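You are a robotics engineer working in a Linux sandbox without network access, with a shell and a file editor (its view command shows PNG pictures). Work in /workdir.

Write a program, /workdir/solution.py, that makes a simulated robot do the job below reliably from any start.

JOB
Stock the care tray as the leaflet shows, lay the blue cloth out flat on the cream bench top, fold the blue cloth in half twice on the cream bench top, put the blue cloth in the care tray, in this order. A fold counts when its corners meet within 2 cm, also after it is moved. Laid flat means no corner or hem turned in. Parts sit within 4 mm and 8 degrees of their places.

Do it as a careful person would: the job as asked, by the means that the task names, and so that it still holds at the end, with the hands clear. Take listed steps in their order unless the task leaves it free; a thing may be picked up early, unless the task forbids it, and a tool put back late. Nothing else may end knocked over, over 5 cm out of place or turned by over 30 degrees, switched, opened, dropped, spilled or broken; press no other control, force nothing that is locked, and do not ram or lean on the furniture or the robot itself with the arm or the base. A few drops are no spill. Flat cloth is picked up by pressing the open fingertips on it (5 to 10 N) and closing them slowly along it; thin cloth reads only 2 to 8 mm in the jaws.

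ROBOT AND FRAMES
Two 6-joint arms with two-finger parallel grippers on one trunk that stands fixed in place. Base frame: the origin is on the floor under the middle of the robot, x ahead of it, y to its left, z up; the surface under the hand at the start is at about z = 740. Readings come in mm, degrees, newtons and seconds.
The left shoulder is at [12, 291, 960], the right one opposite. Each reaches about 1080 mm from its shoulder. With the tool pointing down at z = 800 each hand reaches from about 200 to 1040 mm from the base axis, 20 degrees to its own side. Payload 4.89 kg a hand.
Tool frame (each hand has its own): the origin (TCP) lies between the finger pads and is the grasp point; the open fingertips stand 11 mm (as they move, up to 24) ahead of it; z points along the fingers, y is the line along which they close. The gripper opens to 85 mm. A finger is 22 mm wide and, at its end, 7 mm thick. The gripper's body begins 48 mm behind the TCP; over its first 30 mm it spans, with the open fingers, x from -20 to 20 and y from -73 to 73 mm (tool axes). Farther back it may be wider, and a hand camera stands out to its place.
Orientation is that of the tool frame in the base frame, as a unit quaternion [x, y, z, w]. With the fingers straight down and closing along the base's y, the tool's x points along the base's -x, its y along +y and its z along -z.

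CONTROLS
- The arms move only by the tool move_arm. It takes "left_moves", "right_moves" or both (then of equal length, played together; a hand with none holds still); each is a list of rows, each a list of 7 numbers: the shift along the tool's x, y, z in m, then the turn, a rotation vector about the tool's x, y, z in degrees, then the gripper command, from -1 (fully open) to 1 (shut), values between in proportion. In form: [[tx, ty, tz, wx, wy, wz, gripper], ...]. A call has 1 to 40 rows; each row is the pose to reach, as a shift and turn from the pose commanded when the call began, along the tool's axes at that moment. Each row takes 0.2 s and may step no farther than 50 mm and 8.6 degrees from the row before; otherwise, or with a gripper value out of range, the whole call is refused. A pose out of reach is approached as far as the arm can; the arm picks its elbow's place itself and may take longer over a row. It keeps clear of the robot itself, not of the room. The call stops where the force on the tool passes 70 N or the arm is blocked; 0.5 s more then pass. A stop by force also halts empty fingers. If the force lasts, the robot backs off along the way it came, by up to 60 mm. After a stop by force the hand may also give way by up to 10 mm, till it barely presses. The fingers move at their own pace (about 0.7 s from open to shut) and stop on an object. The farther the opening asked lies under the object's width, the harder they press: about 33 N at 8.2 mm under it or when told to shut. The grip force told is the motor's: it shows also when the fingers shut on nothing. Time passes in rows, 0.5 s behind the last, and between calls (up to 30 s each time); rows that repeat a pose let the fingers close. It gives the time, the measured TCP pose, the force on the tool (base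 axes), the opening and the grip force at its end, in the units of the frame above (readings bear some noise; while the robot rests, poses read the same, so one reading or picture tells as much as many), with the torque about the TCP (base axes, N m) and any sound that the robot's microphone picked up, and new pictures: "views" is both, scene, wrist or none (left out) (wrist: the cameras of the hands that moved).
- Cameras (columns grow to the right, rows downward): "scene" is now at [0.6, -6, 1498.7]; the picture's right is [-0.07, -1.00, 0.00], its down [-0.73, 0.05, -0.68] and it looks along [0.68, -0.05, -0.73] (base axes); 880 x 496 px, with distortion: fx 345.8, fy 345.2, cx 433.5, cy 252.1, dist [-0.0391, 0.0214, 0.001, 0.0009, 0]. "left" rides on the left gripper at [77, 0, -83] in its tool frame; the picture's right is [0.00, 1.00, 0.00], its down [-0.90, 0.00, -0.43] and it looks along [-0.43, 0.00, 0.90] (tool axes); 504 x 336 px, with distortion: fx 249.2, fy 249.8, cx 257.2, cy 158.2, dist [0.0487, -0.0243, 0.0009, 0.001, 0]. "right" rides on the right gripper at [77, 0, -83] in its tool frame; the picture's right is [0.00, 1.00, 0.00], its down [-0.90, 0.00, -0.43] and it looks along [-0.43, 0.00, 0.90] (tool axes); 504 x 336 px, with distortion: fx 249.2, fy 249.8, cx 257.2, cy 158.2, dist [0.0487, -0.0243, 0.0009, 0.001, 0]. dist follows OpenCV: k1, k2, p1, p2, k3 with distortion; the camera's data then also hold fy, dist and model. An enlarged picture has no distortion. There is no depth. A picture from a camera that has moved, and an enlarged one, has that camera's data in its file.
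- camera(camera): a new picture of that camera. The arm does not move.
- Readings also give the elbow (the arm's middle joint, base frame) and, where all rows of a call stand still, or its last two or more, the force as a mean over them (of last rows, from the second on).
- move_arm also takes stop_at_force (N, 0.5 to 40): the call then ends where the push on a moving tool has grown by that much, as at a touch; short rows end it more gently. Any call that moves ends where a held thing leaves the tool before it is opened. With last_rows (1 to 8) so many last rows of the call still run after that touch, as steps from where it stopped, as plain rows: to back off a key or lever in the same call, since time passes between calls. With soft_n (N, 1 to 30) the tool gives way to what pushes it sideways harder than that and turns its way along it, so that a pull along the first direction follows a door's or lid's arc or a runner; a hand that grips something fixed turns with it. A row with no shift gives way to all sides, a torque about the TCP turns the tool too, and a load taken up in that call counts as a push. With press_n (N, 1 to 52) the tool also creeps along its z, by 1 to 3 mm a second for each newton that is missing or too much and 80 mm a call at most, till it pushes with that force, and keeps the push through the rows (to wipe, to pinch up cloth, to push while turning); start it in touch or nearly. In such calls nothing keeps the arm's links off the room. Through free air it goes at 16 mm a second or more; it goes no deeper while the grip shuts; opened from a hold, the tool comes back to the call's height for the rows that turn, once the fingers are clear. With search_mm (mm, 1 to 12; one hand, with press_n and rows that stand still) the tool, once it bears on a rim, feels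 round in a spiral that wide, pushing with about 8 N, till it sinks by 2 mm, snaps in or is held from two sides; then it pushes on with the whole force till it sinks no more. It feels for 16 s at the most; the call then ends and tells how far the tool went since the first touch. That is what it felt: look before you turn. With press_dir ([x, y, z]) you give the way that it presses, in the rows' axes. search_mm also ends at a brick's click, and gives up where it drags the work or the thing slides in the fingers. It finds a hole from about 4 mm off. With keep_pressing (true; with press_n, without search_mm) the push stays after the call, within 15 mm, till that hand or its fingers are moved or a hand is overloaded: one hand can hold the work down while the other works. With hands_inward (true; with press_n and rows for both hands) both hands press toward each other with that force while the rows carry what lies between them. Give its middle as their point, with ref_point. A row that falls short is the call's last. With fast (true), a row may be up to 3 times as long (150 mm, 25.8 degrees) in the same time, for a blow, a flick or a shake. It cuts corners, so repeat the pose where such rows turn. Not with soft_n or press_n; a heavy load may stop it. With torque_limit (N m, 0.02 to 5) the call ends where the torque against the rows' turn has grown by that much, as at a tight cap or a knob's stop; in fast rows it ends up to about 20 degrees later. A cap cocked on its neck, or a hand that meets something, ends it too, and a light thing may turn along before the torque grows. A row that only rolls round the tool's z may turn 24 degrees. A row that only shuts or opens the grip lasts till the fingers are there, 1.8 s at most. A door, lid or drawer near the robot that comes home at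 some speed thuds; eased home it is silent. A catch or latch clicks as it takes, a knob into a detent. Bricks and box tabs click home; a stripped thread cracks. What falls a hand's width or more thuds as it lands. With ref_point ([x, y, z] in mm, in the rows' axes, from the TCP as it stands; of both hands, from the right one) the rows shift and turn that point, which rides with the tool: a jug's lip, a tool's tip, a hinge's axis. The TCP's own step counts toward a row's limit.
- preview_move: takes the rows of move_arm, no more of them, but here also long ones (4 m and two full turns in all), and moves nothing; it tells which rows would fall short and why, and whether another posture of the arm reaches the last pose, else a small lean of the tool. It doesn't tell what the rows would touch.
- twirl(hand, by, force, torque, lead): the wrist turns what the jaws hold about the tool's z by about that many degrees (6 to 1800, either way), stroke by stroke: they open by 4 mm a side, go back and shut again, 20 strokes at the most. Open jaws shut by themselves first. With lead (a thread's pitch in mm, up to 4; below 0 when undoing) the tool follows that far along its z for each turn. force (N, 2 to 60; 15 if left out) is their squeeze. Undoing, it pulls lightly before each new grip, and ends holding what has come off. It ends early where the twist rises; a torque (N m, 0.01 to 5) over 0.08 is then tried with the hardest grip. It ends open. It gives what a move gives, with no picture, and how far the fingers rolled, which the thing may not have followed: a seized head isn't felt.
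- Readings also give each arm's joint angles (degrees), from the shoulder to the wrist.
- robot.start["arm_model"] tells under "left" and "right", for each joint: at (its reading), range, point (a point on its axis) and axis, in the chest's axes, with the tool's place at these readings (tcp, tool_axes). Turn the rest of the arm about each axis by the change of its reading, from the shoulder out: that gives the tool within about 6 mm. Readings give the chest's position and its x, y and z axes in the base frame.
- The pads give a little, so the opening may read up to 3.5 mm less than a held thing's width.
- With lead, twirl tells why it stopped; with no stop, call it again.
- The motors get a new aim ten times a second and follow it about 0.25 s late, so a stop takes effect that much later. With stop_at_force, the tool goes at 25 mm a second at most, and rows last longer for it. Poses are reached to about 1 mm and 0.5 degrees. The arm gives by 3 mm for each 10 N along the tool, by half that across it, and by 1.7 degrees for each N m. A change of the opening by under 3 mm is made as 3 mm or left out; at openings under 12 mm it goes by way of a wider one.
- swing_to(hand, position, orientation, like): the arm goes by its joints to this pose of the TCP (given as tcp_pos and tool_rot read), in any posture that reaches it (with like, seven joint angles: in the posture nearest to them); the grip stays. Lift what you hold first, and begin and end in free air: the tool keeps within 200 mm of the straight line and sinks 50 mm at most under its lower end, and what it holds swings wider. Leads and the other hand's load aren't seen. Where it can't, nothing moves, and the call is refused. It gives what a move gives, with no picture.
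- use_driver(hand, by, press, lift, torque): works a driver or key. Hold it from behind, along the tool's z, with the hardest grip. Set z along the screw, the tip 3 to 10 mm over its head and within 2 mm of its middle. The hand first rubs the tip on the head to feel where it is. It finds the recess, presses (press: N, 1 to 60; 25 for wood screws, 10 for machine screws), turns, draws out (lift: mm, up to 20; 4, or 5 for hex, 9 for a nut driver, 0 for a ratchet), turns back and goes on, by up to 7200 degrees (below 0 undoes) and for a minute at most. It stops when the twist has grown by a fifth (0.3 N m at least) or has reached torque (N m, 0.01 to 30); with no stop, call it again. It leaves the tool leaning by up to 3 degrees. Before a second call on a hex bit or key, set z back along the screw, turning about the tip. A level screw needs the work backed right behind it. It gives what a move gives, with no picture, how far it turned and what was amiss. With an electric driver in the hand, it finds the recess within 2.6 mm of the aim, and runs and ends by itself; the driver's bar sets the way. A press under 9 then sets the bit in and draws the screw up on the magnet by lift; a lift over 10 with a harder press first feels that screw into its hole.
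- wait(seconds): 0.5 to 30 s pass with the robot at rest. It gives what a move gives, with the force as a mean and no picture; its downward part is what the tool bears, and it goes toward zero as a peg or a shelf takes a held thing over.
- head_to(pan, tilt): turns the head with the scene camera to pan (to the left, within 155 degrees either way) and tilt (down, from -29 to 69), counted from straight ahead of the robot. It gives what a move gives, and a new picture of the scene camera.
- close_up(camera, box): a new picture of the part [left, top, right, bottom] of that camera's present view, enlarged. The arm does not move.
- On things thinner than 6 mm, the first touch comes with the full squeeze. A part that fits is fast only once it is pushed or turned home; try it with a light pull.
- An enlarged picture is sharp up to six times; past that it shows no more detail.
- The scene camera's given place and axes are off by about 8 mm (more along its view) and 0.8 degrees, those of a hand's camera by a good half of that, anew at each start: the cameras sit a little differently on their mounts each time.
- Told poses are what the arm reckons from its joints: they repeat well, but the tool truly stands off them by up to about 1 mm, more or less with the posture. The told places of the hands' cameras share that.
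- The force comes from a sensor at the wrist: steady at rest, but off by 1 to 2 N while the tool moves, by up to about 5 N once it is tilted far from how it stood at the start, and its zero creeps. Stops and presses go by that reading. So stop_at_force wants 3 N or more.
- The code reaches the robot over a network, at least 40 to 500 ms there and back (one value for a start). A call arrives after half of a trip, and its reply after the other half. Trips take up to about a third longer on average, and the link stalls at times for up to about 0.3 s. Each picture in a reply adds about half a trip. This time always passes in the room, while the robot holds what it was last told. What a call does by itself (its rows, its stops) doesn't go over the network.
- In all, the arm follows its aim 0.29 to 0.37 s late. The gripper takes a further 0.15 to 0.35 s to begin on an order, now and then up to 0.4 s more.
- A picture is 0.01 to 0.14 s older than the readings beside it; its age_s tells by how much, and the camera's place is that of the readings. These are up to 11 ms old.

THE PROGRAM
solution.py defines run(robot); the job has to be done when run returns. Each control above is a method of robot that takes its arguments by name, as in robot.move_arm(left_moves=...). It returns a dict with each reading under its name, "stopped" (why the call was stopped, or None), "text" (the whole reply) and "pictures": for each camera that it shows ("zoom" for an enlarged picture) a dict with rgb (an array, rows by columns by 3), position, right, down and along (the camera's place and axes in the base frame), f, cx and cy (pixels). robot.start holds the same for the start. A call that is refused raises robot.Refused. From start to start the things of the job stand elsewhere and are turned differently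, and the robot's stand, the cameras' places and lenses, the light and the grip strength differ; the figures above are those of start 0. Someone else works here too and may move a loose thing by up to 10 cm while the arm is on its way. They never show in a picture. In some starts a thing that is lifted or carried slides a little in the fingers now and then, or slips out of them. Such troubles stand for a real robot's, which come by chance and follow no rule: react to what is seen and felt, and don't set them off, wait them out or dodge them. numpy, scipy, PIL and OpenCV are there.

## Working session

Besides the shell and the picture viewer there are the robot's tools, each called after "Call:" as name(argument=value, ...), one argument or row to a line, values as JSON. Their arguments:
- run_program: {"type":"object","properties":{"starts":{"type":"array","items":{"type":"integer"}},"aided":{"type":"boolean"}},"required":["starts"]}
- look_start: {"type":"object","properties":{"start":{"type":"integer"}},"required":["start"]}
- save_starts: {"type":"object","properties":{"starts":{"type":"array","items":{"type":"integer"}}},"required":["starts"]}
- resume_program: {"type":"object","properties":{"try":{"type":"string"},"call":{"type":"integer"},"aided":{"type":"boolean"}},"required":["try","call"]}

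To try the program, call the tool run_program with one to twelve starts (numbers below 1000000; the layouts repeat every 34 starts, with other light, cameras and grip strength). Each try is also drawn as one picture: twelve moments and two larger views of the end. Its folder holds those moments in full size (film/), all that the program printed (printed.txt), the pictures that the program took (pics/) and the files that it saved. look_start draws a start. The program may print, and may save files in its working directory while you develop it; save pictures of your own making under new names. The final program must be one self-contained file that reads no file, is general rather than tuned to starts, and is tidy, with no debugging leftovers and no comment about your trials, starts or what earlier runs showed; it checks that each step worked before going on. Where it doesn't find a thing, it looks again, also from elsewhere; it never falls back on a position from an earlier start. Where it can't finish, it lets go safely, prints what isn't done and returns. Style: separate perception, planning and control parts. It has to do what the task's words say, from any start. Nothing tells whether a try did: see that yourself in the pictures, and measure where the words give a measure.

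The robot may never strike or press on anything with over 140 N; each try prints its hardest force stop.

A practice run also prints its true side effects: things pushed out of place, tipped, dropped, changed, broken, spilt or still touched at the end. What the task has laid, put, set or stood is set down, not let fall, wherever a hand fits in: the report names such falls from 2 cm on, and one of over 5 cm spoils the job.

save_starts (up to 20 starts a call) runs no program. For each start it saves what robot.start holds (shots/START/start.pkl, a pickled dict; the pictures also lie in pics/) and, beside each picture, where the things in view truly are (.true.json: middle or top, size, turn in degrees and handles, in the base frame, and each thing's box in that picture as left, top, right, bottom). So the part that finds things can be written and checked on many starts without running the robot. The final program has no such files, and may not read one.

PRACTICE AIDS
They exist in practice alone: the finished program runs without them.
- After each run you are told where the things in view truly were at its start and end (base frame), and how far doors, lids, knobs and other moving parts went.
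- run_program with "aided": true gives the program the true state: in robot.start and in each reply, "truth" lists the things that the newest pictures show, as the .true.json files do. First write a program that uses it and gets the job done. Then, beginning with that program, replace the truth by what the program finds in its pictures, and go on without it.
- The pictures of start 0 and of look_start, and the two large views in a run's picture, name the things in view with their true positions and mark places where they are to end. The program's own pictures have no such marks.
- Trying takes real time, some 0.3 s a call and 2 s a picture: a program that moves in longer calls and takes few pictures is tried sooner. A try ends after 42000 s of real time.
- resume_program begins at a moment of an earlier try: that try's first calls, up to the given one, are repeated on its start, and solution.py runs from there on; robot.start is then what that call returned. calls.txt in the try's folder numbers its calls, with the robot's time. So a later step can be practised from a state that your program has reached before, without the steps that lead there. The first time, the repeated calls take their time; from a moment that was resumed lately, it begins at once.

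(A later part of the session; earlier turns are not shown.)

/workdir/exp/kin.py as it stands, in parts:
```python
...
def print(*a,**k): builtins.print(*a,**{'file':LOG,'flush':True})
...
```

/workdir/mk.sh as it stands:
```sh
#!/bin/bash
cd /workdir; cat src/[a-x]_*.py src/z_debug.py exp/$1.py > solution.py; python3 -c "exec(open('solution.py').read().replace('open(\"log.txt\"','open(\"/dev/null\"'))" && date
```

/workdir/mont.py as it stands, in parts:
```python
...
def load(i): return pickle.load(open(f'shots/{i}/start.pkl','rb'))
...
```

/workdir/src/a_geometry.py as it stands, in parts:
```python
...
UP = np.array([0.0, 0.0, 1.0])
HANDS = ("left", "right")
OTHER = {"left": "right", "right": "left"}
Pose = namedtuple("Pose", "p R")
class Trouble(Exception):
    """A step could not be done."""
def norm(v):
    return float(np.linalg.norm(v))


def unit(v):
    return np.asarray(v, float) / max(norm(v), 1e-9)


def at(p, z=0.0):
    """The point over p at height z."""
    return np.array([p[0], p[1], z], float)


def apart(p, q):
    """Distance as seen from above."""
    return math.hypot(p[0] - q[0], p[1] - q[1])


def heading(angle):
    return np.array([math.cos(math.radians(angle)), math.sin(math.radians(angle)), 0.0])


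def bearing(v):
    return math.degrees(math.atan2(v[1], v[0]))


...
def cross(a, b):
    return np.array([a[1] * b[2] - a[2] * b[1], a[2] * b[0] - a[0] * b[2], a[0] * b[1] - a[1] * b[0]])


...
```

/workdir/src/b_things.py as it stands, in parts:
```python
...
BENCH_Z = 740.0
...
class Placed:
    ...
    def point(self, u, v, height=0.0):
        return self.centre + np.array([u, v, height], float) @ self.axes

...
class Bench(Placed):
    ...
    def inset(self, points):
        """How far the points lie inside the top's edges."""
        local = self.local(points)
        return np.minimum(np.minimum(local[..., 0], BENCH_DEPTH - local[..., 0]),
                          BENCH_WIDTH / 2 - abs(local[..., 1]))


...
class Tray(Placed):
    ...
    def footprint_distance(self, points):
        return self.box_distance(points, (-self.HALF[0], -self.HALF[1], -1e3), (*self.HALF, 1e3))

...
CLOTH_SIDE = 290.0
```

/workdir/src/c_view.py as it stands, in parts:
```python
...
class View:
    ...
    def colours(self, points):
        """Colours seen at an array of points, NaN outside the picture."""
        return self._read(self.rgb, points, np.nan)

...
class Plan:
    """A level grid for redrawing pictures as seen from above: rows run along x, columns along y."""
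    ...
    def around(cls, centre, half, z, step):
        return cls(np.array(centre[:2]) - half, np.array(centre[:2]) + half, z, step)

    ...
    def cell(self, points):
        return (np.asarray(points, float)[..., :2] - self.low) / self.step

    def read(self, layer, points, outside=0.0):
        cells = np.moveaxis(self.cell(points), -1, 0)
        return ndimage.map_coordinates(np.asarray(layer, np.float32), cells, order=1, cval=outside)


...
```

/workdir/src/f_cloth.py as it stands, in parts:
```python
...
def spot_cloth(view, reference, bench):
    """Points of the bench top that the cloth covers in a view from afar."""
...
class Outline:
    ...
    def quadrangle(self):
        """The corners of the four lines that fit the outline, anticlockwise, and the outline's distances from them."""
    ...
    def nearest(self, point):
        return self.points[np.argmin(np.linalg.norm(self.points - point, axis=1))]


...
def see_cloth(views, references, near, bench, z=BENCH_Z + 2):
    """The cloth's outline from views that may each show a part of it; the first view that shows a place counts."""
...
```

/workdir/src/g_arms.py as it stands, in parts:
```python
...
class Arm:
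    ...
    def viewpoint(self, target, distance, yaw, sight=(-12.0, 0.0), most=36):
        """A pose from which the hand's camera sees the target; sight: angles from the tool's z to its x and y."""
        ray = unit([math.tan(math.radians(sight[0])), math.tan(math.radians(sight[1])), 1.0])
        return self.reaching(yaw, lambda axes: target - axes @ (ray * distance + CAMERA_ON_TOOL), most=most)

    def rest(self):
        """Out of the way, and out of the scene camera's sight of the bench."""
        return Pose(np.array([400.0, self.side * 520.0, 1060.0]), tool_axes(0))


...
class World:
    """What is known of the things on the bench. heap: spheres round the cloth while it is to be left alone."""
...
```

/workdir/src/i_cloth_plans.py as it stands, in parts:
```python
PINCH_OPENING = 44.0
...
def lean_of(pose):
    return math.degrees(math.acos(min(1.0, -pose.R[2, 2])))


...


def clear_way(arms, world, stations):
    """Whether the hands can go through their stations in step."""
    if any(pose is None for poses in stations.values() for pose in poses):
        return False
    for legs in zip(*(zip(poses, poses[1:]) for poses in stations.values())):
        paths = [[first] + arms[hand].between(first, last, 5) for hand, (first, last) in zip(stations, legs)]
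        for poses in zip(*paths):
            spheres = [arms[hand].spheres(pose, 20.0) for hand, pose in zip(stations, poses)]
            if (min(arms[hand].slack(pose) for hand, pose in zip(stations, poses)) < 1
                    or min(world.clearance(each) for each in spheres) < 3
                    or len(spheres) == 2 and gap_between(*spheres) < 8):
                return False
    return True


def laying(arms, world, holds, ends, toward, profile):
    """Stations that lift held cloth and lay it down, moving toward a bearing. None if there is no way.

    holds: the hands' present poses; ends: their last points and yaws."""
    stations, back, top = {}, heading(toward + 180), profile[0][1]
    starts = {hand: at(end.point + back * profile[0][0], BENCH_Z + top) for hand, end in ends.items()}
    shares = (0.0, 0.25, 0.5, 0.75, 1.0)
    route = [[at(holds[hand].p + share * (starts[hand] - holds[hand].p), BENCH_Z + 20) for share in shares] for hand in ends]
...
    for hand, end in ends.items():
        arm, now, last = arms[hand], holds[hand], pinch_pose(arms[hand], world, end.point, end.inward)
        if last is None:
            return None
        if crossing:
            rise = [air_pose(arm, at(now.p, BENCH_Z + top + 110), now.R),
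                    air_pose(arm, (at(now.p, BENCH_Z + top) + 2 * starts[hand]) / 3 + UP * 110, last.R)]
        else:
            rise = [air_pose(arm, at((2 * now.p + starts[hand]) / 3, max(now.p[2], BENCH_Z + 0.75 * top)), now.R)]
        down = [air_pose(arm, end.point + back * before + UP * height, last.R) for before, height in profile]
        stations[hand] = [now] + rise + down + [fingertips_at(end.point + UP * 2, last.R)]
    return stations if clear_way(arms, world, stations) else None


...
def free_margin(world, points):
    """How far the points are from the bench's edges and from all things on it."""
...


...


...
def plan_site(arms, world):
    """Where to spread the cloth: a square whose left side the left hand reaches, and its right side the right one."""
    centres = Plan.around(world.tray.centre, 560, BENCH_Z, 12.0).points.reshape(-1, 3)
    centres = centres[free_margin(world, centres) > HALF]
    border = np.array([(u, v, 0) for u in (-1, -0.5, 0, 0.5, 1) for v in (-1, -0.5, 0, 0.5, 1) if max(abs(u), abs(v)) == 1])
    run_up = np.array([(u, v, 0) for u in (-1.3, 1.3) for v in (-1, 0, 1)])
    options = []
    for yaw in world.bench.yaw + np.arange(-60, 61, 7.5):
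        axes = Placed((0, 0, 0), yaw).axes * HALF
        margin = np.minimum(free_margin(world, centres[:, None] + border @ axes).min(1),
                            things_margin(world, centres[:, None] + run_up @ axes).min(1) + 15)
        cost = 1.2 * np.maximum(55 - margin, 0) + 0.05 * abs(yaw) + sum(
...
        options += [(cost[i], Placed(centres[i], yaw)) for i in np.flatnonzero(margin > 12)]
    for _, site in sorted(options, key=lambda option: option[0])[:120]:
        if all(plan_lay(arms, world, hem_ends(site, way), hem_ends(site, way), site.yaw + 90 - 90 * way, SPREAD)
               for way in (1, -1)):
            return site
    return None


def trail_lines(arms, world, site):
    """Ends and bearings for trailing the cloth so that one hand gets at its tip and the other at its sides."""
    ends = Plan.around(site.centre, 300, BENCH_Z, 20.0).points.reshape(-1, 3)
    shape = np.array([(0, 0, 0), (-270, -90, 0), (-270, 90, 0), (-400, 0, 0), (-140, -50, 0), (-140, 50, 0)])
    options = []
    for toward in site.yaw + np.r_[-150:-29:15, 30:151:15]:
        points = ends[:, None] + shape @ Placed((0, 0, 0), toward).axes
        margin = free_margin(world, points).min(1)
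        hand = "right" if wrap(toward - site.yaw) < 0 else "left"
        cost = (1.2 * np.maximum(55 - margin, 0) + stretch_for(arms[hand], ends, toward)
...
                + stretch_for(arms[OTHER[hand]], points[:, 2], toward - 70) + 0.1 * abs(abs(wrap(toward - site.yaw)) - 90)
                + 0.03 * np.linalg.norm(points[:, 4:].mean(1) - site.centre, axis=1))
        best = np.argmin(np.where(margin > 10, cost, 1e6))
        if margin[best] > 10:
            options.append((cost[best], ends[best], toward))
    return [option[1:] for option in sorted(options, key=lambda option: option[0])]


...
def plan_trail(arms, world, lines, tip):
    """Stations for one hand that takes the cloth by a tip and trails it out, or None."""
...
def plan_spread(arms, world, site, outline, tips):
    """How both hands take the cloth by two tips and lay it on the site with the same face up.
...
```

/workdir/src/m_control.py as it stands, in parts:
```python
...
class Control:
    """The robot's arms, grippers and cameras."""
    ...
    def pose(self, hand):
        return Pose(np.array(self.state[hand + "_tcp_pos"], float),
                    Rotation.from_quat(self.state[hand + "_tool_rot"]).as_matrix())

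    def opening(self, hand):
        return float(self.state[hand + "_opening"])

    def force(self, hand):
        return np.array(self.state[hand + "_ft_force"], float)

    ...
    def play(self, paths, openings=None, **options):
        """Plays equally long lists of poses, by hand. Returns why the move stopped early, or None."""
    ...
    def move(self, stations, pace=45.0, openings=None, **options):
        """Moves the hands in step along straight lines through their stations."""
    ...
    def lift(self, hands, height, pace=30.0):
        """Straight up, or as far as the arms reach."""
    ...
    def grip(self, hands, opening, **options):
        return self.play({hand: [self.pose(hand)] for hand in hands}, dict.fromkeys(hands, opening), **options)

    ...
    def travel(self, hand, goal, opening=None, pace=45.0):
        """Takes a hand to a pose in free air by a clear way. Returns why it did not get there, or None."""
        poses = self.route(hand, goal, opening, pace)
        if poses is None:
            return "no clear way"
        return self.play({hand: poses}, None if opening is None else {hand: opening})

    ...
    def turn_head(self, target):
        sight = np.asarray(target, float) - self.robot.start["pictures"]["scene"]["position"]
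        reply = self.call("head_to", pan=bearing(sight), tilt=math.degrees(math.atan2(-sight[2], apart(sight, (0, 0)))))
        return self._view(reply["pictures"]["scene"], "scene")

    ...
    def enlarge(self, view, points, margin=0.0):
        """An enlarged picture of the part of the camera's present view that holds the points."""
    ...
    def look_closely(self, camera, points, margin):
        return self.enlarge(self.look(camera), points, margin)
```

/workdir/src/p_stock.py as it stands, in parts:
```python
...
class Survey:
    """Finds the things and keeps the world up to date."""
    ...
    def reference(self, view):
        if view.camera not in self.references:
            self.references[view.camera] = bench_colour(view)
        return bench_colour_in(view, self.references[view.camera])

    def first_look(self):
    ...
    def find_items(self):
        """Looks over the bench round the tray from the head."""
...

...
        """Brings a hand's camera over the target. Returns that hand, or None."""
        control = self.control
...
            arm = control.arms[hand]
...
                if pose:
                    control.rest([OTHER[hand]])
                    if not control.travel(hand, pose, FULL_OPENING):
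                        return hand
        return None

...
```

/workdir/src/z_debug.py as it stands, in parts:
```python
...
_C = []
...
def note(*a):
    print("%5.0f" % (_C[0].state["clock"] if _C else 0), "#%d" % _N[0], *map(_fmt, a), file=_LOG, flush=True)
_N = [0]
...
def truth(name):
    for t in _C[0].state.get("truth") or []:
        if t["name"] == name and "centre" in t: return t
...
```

View /workdir/v/a.png

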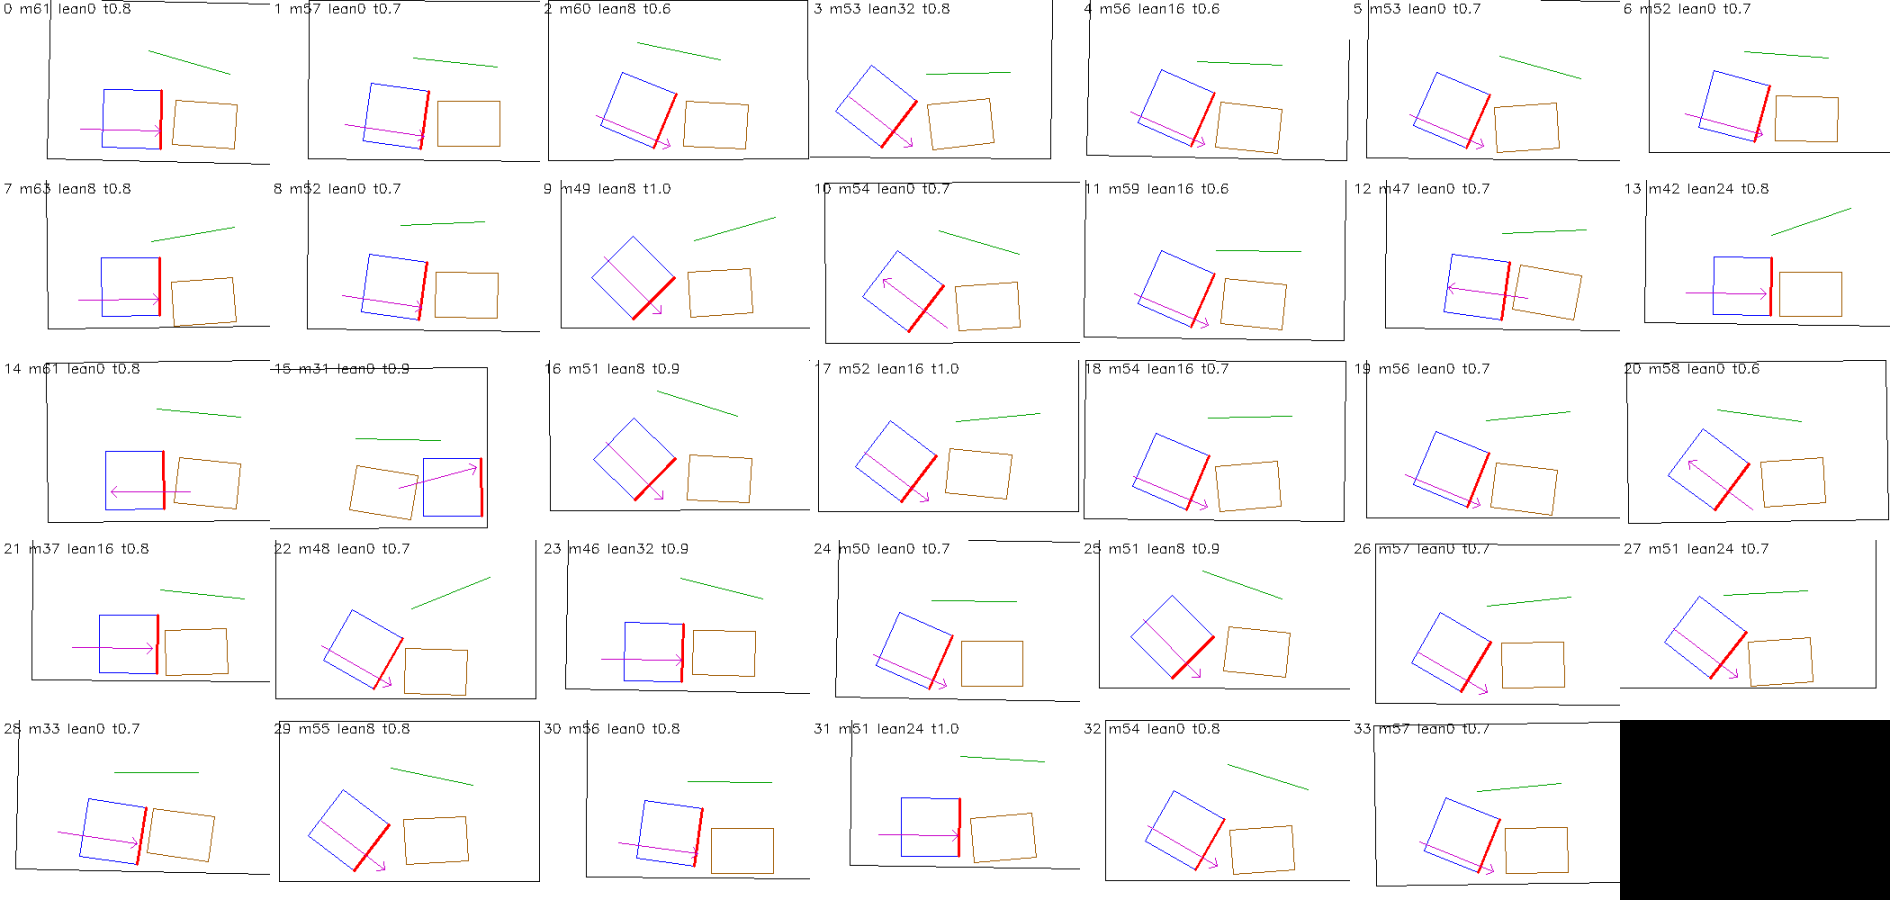

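```bash
cd /workdir; python3 - <<'E'
s=open('src/i_cloth_plans.py').read()
s=s.replace('''    return np.minimum(world.bench.inset(points), world.distance(points + UP * 15))
''','''    return np.minimum(world.bench.inset(points), things_margin(world, points))
''')
s=s.replace('''def clear_way(''','''def things_margin(world, points):
    return np.minimum(world.tray.footprint_distance(points), world.distance(points + UP * 15))


def clear_way(''')
s=s.replace("crossing = world.distance(np.mean(route, 0)).min() < 10","crossing = world.tray.footprint_distance(np.mean(route, 0)).min() < 10")
s=s.replace("world.distance(centres[:, None] + run_up @ axes + UP * 15).min(1) + 15","things_margin(world, centres[:, None] + run_up @ axes).min(1) + 15")
s=s.replace('''def stretch_for(arm, points):
    """A cost that grows where the arm has to lean to get at the points."""
    distance = np.linalg.norm((points - arm.base)[..., :2], axis=-1)
    return 0.02 * distance + 0.4 * np.maximum(distance - 860, 0)
''','''def stretch_for(arm, points, yaw):
    """A cost that grows where the arm has to lean to pinch at the points with this yaw."""
    reach = (points - arm.base) * (1, 1, 0)
    distance = np.linalg.norm(reach, axis=-1)
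    return 0.02 * distance + 0.3 * np.maximum(distance - 870, 0) / np.maximum(abs(reach @ heading(yaw)) / distance, 0.2)
''')
s=s.replace('''            stretch_for(arms[hand], centres[:, None] + np.array([(-1, side, 0), (1, side, 0)]) @ axes).max(1)
            for hand, side in (("left", 1), ("right", -1)))''','''            stretch_for(arms[hand], centres + np.array([way, side, 0]) @ axes, yaw + bearing((way, side)))
            for hand, side in (("left", 1), ("right", -1)) for way in (1, -1))''')
s=s.replace('''stretch_for(arms[hand], ends)
                + stretch_for(arms[OTHER[hand]], points[:, 1:3]).max(1) +''','''stretch_for(arms[hand], ends, toward)
                + stretch_for(arms[OTHER[hand]], points[:, 1], toward + 70)
                + stretch_for(arms[OTHER[hand]], points[:, 2], toward - 70) +''')
open('src/i_cloth_plans.py','w').write(s)
E
cat > src/q_cloth.py <<'E'


class ClothHandling:
    """Looks at the cloth, pinches it and lays it down."""

    def __init__(self, control, survey):
        self.control, self.survey, self.world, self.arms = control, survey, control.world, control.arms
        self.near = None

    def find(self):
        """Finds the cloth anywhere on the bench, from the head."""
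        control, world = self.control, self.world
        control.rest()
        for aside in (0, 350, -350):
            view = control.turn_head(world.bench.point(250, aside))
            points = spot_cloth(view, self.survey.reference(view), world.bench)
            if points is not None:
                return at(points.mean(0), BENCH_Z)
        raise Trouble("the blue cloth was not found")

    def look(self, distance=480):
        """The cloth's whole outline, from a hand's camera."""
        control, views = self.control, []
        for attempt in range(5):
            if self.near is None:
                self.near, views = self.find(), []
            hand = self.survey.overlook(self.near, distance + 20 * attempt, sights=(-30, -20, -5))
            if hand:
                box = [self.near + (x, y, 0) for x in (-0.45 * distance, 0.45 * distance) for y in (-0.45 * distance, 0.45 * distance)]
                whole = control.look(hand)
                views = [control.enlarge(whole, box), whole] + views
                outline = see_cloth(views, [self.survey.reference(view) for view in views], self.near, self.world.bench)
                if outline.whole:
                    self.near = at(outline.centre, BENCH_Z)
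                    show(outline, views)
                    return outline
            self.near = at(outline.centre, BENCH_Z) if hand and outline.area > 4000 else None
        raise Trouble("the blue cloth could not be seen whole")

    def hover(self, poses, opening, height=70):
        """Brings the hands over their poses; a hand without one goes to rest."""
        control = self.control
        control.rest([hand for hand in HANDS if hand not in poses])
        goals = {hand: Pose(pose.p + UP * height, pose.R) for hand, pose in poses.items()}
        waiting = sorted(goals, key=lambda hand: norm(control.pose(hand).p - goals[hand].p))
        failed = [hand for hand in waiting if control.travel(hand, goals[hand], opening)]
        return not [hand for hand in failed if control.travel(hand, goals[hand], opening)]

    def pinch(self, poses, opening=PINCH_OPENING, force=6):
        """Presses the open fingertips on the cloth and closes them. True if all hands have some of it."""
        control = self.control
        if not self.hover(poses, opening):
            return False
        control.move({hand: [Pose(pose.p + UP * 2, pose.R)] for hand, pose in poses.items()}, 18)
        note("touch", [control.force(hand) for hand in poses])
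        control.play({hand: [control.pose(hand)] * 3 for hand in poses}, dict.fromkeys(poses, (opening, opening, 0.0)),
                     press_n=force)
        note("pinched", [(hand, control.opening(hand), control.state[hand + "_grip_force"], lean_of(poses[hand])) for hand in poses])
        return self.holding(poses)

    def holding(self, hands):
        return all(self.control.opening(hand) > 1.2 for hand in hands)

    def release(self, hands, opening=36.0):
        self.control.grip(hands, opening)
        self.control.lift(hands, 70, 25)

    def give_up(self, hands):
        """Lowers whatever is held till it lies on the bench, and lets go."""
        control = self.control
        for hand in hands:
            if not self.holding([hand]):
                control.grip([hand], PINCH_OPENING)
                control.lift([hand], 70)
                control.rest([hand])
        for hand in hands:
            if self.holding([hand]) and control.asked[hand] < 1:
                now = control.pose(hand)
                control.move({hand: [Pose(at(now.p, min(now.p[2], BENCH_Z + 60)), now.R)]}, 25, stop_at_force=15)
                self.release([hand])
        self.near = None

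    def follow(self, stations, pace=30.0):
        """Carries the cloth through the stations. False if a hand has lost it or was stopped."""
        stopped = self.control.move(stations, pace)
        return not stopped and self.holding(stations)


class Spreading(ClothHandling):
    """Lays the cloth out flat."""

    def run(self):
        self.world.heap = None
        self.site = plan_site(self.arms, self.world)
        if self.site is None:
            raise Trouble("there is no room to spread the cloth")
        self.lines = trail_lines(self.arms, self.world, self.site)
        note("site", self.site.centre, self.site.yaw, self.lines[0])
        self.trailed, self.laid = None, None
        for _ in range(ROUNDS):
            outline = self.look()
            if self.is_square(outline):
                return outline
            trailed, laid = self.trailed, self.laid
            self.trailed = self.laid = None
            for choice in choose_tips(outline, trailed, laid):
                if (self.spread(outline, choice) if len(choice) == 2 else self.trail(choice[0])):
                    break
        raise Trouble("the cloth is not laid out flat")

    def is_square(self, outline):
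        corners, misses = outline.quadrangle()
        note("quad", outline.area / CLOTH_SIDE ** 2, [norm(corners[i] - corners[i - 1]) for i in range(4)],
             [norm(corners[i] - corners[i - 2]) for i in range(2)], misses.max(), [norm(outline.nearest(c) - c) for c in corners])
        return outline.area > 0.9 * CLOTH_SIDE ** 2 and misses.max() < 12

    def trail(self, tip):
        """Takes the cloth by a tip and trails it out on the bench. False if there is no way to."""
        stations = plan_trail(self.arms, self.world, self.lines, tip)
        note("TRAIL", tip.point, tip.angle, tip.squareness, stations and list(stations))
        if not stations:
            return False
        (hand, poses), = stations.items()
        if self.pinch({hand: poses[0]}) and self.follow({hand: poses[1:-3]}) and self.follow({hand: poses[-3:]}, 25):
            self.release([hand])
            self.trailed = at(poses[-1].p, BENCH_Z)
            self.near = (self.trailed + at(poses[-3].p, BENCH_Z)) / 2
        else:
            self.give_up([hand])
        return True

    def spread(self, outline, tips):
        """Takes the cloth by two tips, draws it taut and lays it on the site. False if there is no way to."""
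        control, site = self.control, self.site
        plan = plan_spread(self.arms, self.world, site, outline, tips)
        note("SPREAD", [(tip.point, tip.angle, tip.squareness) for tip in tips], apart(tips[0].point, tips[1].point), plan and plan[:2])
        if not plan:
            return False
        way, turns, stations = plan
        if not (self.pinch({hand: poses[0] for hand, poses in stations.items()})
                and self.follow({hand: poses[1:-3] for hand, poses in stations.items()})):
            self.give_up(HANDS)
            return True
        span = apart(stations["left"][-1].p, stations["right"][-1].p)
        down = {hand: poses[-4:] for hand, poses in stations.items()}
        slack = control.force("right") - control.force("left")
        for wider in range(4, 120, 6):
            tension = (control.force("right") - control.force("left") - slack) @ site.axes[1] / 2
            note("   tension", wider - 4, span, tension, control.opening("left"), control.opening("right"))
            spread = self.widened(down, 6)
            if tension > 0.8 or not spread or not self.holding(HANDS):
                break
            down = spread
            control.move({hand: poses[:1] * 2 for hand, poses in down.items()})
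        hang()
        if self.holding(HANDS) and self.follow({hand: poses[1:] for hand, poses in down.items()}, 25):
            self.release(HANDS)
            self.laid = [at(poses[-1].p, BENCH_Z) for poses in down.values()]
            self.near = site.centre
        else:
            self.give_up(HANDS)
        return True

    def widened(self, stations, extra):
        """The stations with the hands farther apart, by moving the hand that has more room. None if neither has."""
        options = []
        for hand, side in (("left", 1), ("right", -1)):
            poses = [Pose(pose.p + side * extra * self.site.axes[1], pose.R) for pose in stations[hand]]
            room = min(min(self.arms[hand].slack(pose) for pose in poses), free_margin(self.world, at(poses[-1].p, BENCH_Z)) - 20)
            options.append((room, dict(stations, **{hand: poses})))
        room, wider = max(options, key=lambda option: option[0])
        return wider if room > 2 else None
E
cat >> src/i_cloth_plans.py <<'E'


def choose_tips(outline, trailed, laid):
    """What to take the cloth by next, the best first: pairs of tips for both hands, or single tips.

    trailed: where one hand last let go of it; laid: where both hands did."""
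    def fresh(tip):
        return min(apart(tip.point, place) for place in laid or [trailed if trailed is not None else (0, 0)]) > 55

    def pointed(tip):
        return float(np.clip((135 - tip.angle) / 45, 0, 1))

    choices = []
    for first, last in itertools.permutations(outline.tips, 2):
        span, bulge = apart(first.point, last.point), outline.bulge(first, last)
        if 245 < span < 310 and bulge < 22:
            merit = 1.5 * min(first.squareness, last.squareness) + 0.5 * (first.squareness + last.squareness)
            choices.append((merit + 0.3 * (pointed(first) + pointed(last)) + 0.3 * (fresh(first) + fresh(last))
                            - 0.01 * bulge - 0.006 * abs(span - CLOTH_SIDE), (first, last)))
    for tip in outline.tips:
        choices.append((0.3 * pointed(tip) + 0.5 * tip.squareness + 0.002 * apart(tip.point, outline.centre), (tip,)))
    if trailed is not None and outline.tips:
        head = min(outline.tips, key=lambda tip: apart(tip.point, trailed))
        tail = max(outline.tips, key=lambda tip: apart(tip.point, trailed))
        length, axis = apart(head.point, tail.point), unit(tail.point - head.point)
        note("kite", length)
        if length < 355:
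            choices.append((1.5, (tail,)))
        for tip in outline.tips:
            span, aside = apart(tip.point, head.point), abs(cross(axis, tip.point - head.point)[2])
            if 200 < span < 330 and apart(tip.point, tail.point) > 60:
                choices.append(((1.3 if length >= 355 else 0.5) + tip.squareness + 0.4 * pointed(tip) + 0.003 * aside
                                - 0.005 * abs(span - 280), (head, tip)))
    return [tips for _, tips in sorted(choices, key=lambda choice: -choice[0])]
E
python3 - <<'E'
s=open('/workdir/src/p_stock.py').read()
s=s.replace("def overlook(self, target, distance=380, hands=HANDS):","def overlook(self, target, distance=380, sights=(-25, -5)):")
s=s.replace("for hand in sorted(hands, key=lambda hand: apart(control.arms[hand].base, target)):","for hand in sorted(HANDS, key=lambda hand: apart(control.arms[hand].base, target)):")
s=s.replace("for sight in ((-25, 0), (-5, 0)):\n                pose = arm.viewpoint(target, distance, bearing(target - arm.base), sight)","for sight in sights:\n                pose = arm.viewpoint(target, distance, bearing(target - arm.base), (sight, 0))")
open('/workdir/src/p_stock.py','w').write(s)
E
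cat >> src/z_debug.py <<'E'
ROUNDS = 8
_S = [0]
def cloth_truth():
    t = truth("blue cloth")
    if not t: return None
    return t
def show(outline, views):
    _S[0] += 1
    plan = Plan.around(outline.centre, 240, BENCH_Z + 2, 1.0)
    im = np.full((480, 480, 3), np.nan)
    for v in views: im = np.where(np.isnan(im), v.colours(plan.points), im)
    im = np.ascontiguousarray((np.nan_to_num(im) * 1.3).clip(0, 255)[::-1, ::-1, ::-1].astype(np.uint8))
    px = lambda p: (int(479 - plan.cell(p)[1]), int(479 - plan.cell(p)[0]))
    for t in outline.tips:
        cv2.line(im, px(t.point), px(t.point + heading(t.inward) * 16), (0, 255, 255), 1)
        cv2.putText(im, "%d/%d" % (t.angle, t.squareness * 10), px(t.point - heading(t.inward) * 12), 0, 0.5, (0, 0, 0), 1)
    t = cloth_truth(); txt = "%d #%d" % (_S[0], _N[0])
    if t:
        for i, c in enumerate(t["corners"]): cv2.circle(im, px(c), 4, (0, 0, 255), 2 if c[2] < 747 else 1)
        txt += " " + str(t.get("open", ""))
        note("TRUE", {k: v for k, v in t.items() if k not in ("name", "box", "centre", "size", "yaw", "tilt")})
    cv2.putText(im, txt, (4, 26), 0, 0.9, (0, 0, 200), 2)
    cv2.imwrite("cl_%02d.png" % _S[0], im)
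    pickle.dump((outline, t), open("cl_%02d.pkl" % _S[0], "wb")) if False else np.save("cl_%02d.npy" % _S[0], outline.points)
def hang():
    c = _C[0]; c.look_closely("scene", (c.pose("left").p + c.pose("right").p) / 2 - UP * 140, 230)
E
cat > exp/c1.py <<'E'
def run(robot):
    world = World(); control = Control(robot, world); survey = Survey(control)
    try:
        survey.first_look()
        pickle.dump((control.mounts, survey.references, [(t.centre, t.yaw) for t in (world.bench, world.tray, world.leaflet)]), open("cal.pkl", "wb"))
        survey.find_items()
        Spreading(control, survey).run()
        note("FLAT")
    except Exception:
        note(traceback.format_exc())
E
python3 -c "
import json
d=json.load(open('/workdir/shots/1/pics/000_scene.true.json')); d=d if isinstance(d,list) else d.get('things',d)
print([t for t in d if t['name']=='blue cloth'])"; ./mk.sh c1
```

```text
[{'name': 'blue cloth', 'centre': [661.0, 143.0, 757.0], 'corners': [[657.0, 269.0, 741.0], [646.0, 25.0, 774.0], [752.0, 32.0, 741.0], [659.0, 270.0, 755.0]], 'top_z': 793.0, 'own_corners': [[657.0, 269.0, 741.0], [666.0, 164.0, 740.0], [752.0, 32.0, 741.0], [601.0, 159.0, 741.0]], 'lies_open': 0.26, 'box': [321, 247, 424, 296]}]
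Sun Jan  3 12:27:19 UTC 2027
```

```bash
cd /workdir && ls -la . src exp && wc -l src/*.py && cat mk.sh && cat src/z_debug.py && cat exp/c1.py
```

```text
.:
total 168
drwxr-xr-x  9 agent agent   4096 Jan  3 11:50 .
drwxr-xr-x 22 root  root    4096 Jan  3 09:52 ..
-rwxr-xr-x  1 agent agent    760 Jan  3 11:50 cp.py
drwxr-xr-x  2 agent agent   4096 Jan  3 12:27 exp
-rwxr-xr-x  1 agent agent    234 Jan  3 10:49 last.sh
-rwxr-xr-x  1 agent agent    336 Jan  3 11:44 lg.sh
-rwxr-xr-x  1 agent agent    187 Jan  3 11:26 mk.sh
-rw-r--r--  1 agent agent    548 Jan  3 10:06 mont.py
drwxr-xr-x  2 agent agent   4096 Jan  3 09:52 pics
drwxr-xr-x 50 agent agent   4096 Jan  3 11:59 runs
drwxr-xr-x 36 agent agent   4096 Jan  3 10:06 shots
-rw-r--r--  1 agent agent 107803 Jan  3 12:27 solution.py
drwxr-xr-x  2 agent agent   4096 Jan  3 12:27 src
drwxr-xr-x  3 agent agent   4096 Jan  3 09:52 start0
-rwxr-xr-x  1 agent agent    802 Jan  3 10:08 tile.py
drwxr-xr-x  2 agent agent   4096 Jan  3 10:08 v

exp:
total 68
drwxr-xr-x 2 agent agent 4096 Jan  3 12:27 .
drwxr-xr-x 9 agent agent 4096 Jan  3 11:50 ..
-rw-r--r-- 1 agent agent 4619 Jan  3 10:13 base.py
-rw-r--r-- 1 agent agent  432 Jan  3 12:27 c1.py
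-rw-r--r-- 1 agent agent  726 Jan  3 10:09 e1.py
-rw-r--r-- 1 agent agent 1409 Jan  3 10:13 e2.py
-rw-r--r-- 1 agent agent 2565 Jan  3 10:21 e3.py
-rw-r--r-- 1 agent agent 1245 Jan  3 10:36 e4.py
-rw-r--r-- 1 agent agent 1262 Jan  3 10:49 e5.py
-rw-r--r-- 1 agent agent 1075 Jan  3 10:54 e6.py
-rw-r--r-- 1 agent agent  839 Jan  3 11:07 e7.py
-rw-r--r-- 1 agent agent 2248 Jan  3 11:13 e8.py
-rw-r--r-- 1 agent agent 5825 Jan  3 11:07 kin.py
-rw-r--r-- 1 agent agent  652 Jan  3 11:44 r1.py
-rw-r--r-- 1 agent agent 1597 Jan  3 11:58 r2.py

src:
total 140
drwxr-xr-x 2 agent agent  4096 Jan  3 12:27 .
drwxr-xr-x 9 agent agent  4096 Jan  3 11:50 ..
-rw-r--r-- 1 agent agent  2516 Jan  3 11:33 a_geometry.py
-rw-r--r-- 1 agent agent  6168 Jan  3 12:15 b_things.py
-rw-r--r-- 1 agent agent  6085 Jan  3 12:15 c_view.py
-rw-r--r-- 1 agent agent  9695 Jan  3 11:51 d_room.py
-rw-r--r-- 1 agent agent  9249 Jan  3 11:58 e_items.py
-rw-r--r-- 1 agent agent  6335 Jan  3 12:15 f_cloth.py
-rw-r--r-- 1 agent agent 10393 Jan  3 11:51 g_arms.py
-rw-r--r-- 1 agent agent  5438 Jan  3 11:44 h_grasps.py
-rw-r--r-- 1 agent agent 11938 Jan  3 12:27 i_cloth_plans.py
-rw-r--r-- 1 agent agent  6372 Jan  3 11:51 m_control.py
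-rw-r--r-- 1 agent agent 21479 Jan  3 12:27 p_stock.py
-rw-r--r-- 1 agent agent  8709 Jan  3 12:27 q_cloth.py
-rw-r--r-- 1 agent agent  2994 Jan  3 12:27 z_debug.py
    92 src/a_geometry.py
   133 src/b_things.py
   125 src/c_view.py
   184 src/d_room.py
   180 src/e_items.py
   115 src/f_cloth.py
   204 src/g_arms.py
   109 src/h_grasps.py
   222 src/i_cloth_plans.py
   124 src/m_control.py
   415 src/p_stock.py
   172 src/q_cloth.py
    62 src/z_debug.py
  2137 total
#!/bin/bash
cd /workdir; cat src/[a-x]_*.py src/z_debug.py exp/$1.py > solution.py; python3 -c "exec(open('solution.py').read().replace('open(\"log.txt\"','open(\"/dev/null\"'))" && date


import traceback, pickle, time
_LOG = open("log.txt", "w")
_C = []
def _fmt(a):
    if isinstance(a, (float, np.floating)): return "%.2f" % a if abs(a) < 10 else "%.1f" % a
    if isinstance(a, np.ndarray): return np.array2string(a, precision=1, suppress_small=True, separator=",", max_line_width=300).replace(" ", "").replace("\n", "")
    if isinstance(a, (tuple, list)): return "(" + " ".join(_fmt(x) for x in a) + ")"
    return str(a)
def note(*a):
    print("%5.0f" % (_C[0].state["clock"] if _C else 0), "#%d" % _N[0], *map(_fmt, a), file=_LOG, flush=True)
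_N = [0]
_call = Control.call
def _logged(self, control, **k):
    if not _C: _C.append(self)
    r = _call(self, control, **k); _N[0] += 1
    if r.get("stopped"): note("   STOP", r["stopped"][:150])
    if "sound" in r.get("text", "") or "thud" in r.get("text", ""): note("   SOUND", [l for l in r["text"].split("\n") if "sound" in l or "thud" in l])
    return r
Control.call = _logged
_play = Control.play
def _played(self, paths, openings=None, **o):
    r = _play(self, paths, openings, **o)
    if r == "fell short": note("   SHORT", {h: _fmt(self.pose(h).p - p[-1].p) for h, p in paths.items()}, self.state["text"][:400])
    return r
Control.play = _played
_travel = Control.travel
def _travelled(self, hand, goal, *a, **k):
    r = _travel(self, hand, goal, *a, **k)
    if r == "no clear way": note("   NOWAY", hand, self.pose(hand).p, goal.p)
    return r
Control.travel = _travelled
def truth(name):
    for t in _C[0].state.get("truth") or []:
        if t["name"] == name and "centre" in t: return t
ROUNDS = 8
_S = [0]
def cloth_truth():
    t = truth("blue cloth")
    if not t: return None
    return t
def show(outline, views):
    _S[0] += 1
    plan = Plan.around(outline.centre, 240, BENCH_Z + 2, 1.0)
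    im = np.full((480, 480, 3), np.nan)
    for v in views: im = np.where(np.isnan(im), v.colours(plan.points), im)
    im = np.ascontiguousarray((np.nan_to_num(im) * 1.3).clip(0, 255)[::-1, ::-1, ::-1].astype(np.uint8))
    px = lambda p: (int(479 - plan.cell(p)[1]), int(479 - plan.cell(p)[0]))
    for t in outline.tips:
        cv2.line(im, px(t.point), px(t.point + heading(t.inward) * 16), (0, 255, 255), 1)
        cv2.putText(im, "%d/%d" % (t.angle, t.squareness * 10), px(t.point - heading(t.inward) * 12), 0, 0.5, (0, 0, 0), 1)
    t = cloth_truth(); txt = "%d #%d" % (_S[0], _N[0])
    if t:
        for i, c in enumerate(t["corners"]): cv2.circle(im, px(c), 4, (0, 0, 255), 2 if c[2] < 747 else 1)
        txt += " " + str(t.get("open", ""))
        note("TRUE", {k: v for k, v in t.items() if k not in ("name", "box", "centre", "size", "yaw", "tilt")})
    cv2.putText(im, txt, (4, 26), 0, 0.9, (0, 0, 200), 2)
    cv2.imwrite("cl_%02d.png" % _S[0], im)
    pickle.dump((outline, t), open("cl_%02d.pkl" % _S[0], "wb")) if False else np.save("cl_%02d.npy" % _S[0], outline.points)
def hang():
    c = _C[0]; c.look_closely("scene", (c.pose("left").p + c.pose("right").p) / 2 - UP * 140, 230)
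def run(robot):
    world = World(); control = Control(robot, world); survey = Survey(control)
    try:
        survey.first_look()
        pickle.dump((control.mounts, survey.references, [(t.centre, t.yaw) for t in (world.bench, world.tray, world.leaflet)]), open("cal.pkl", "wb"))
        survey.find_items()
        Spreading(control, survey).run()
        note("FLAT")
    except Exception:
        note(traceback.format_exc())
```

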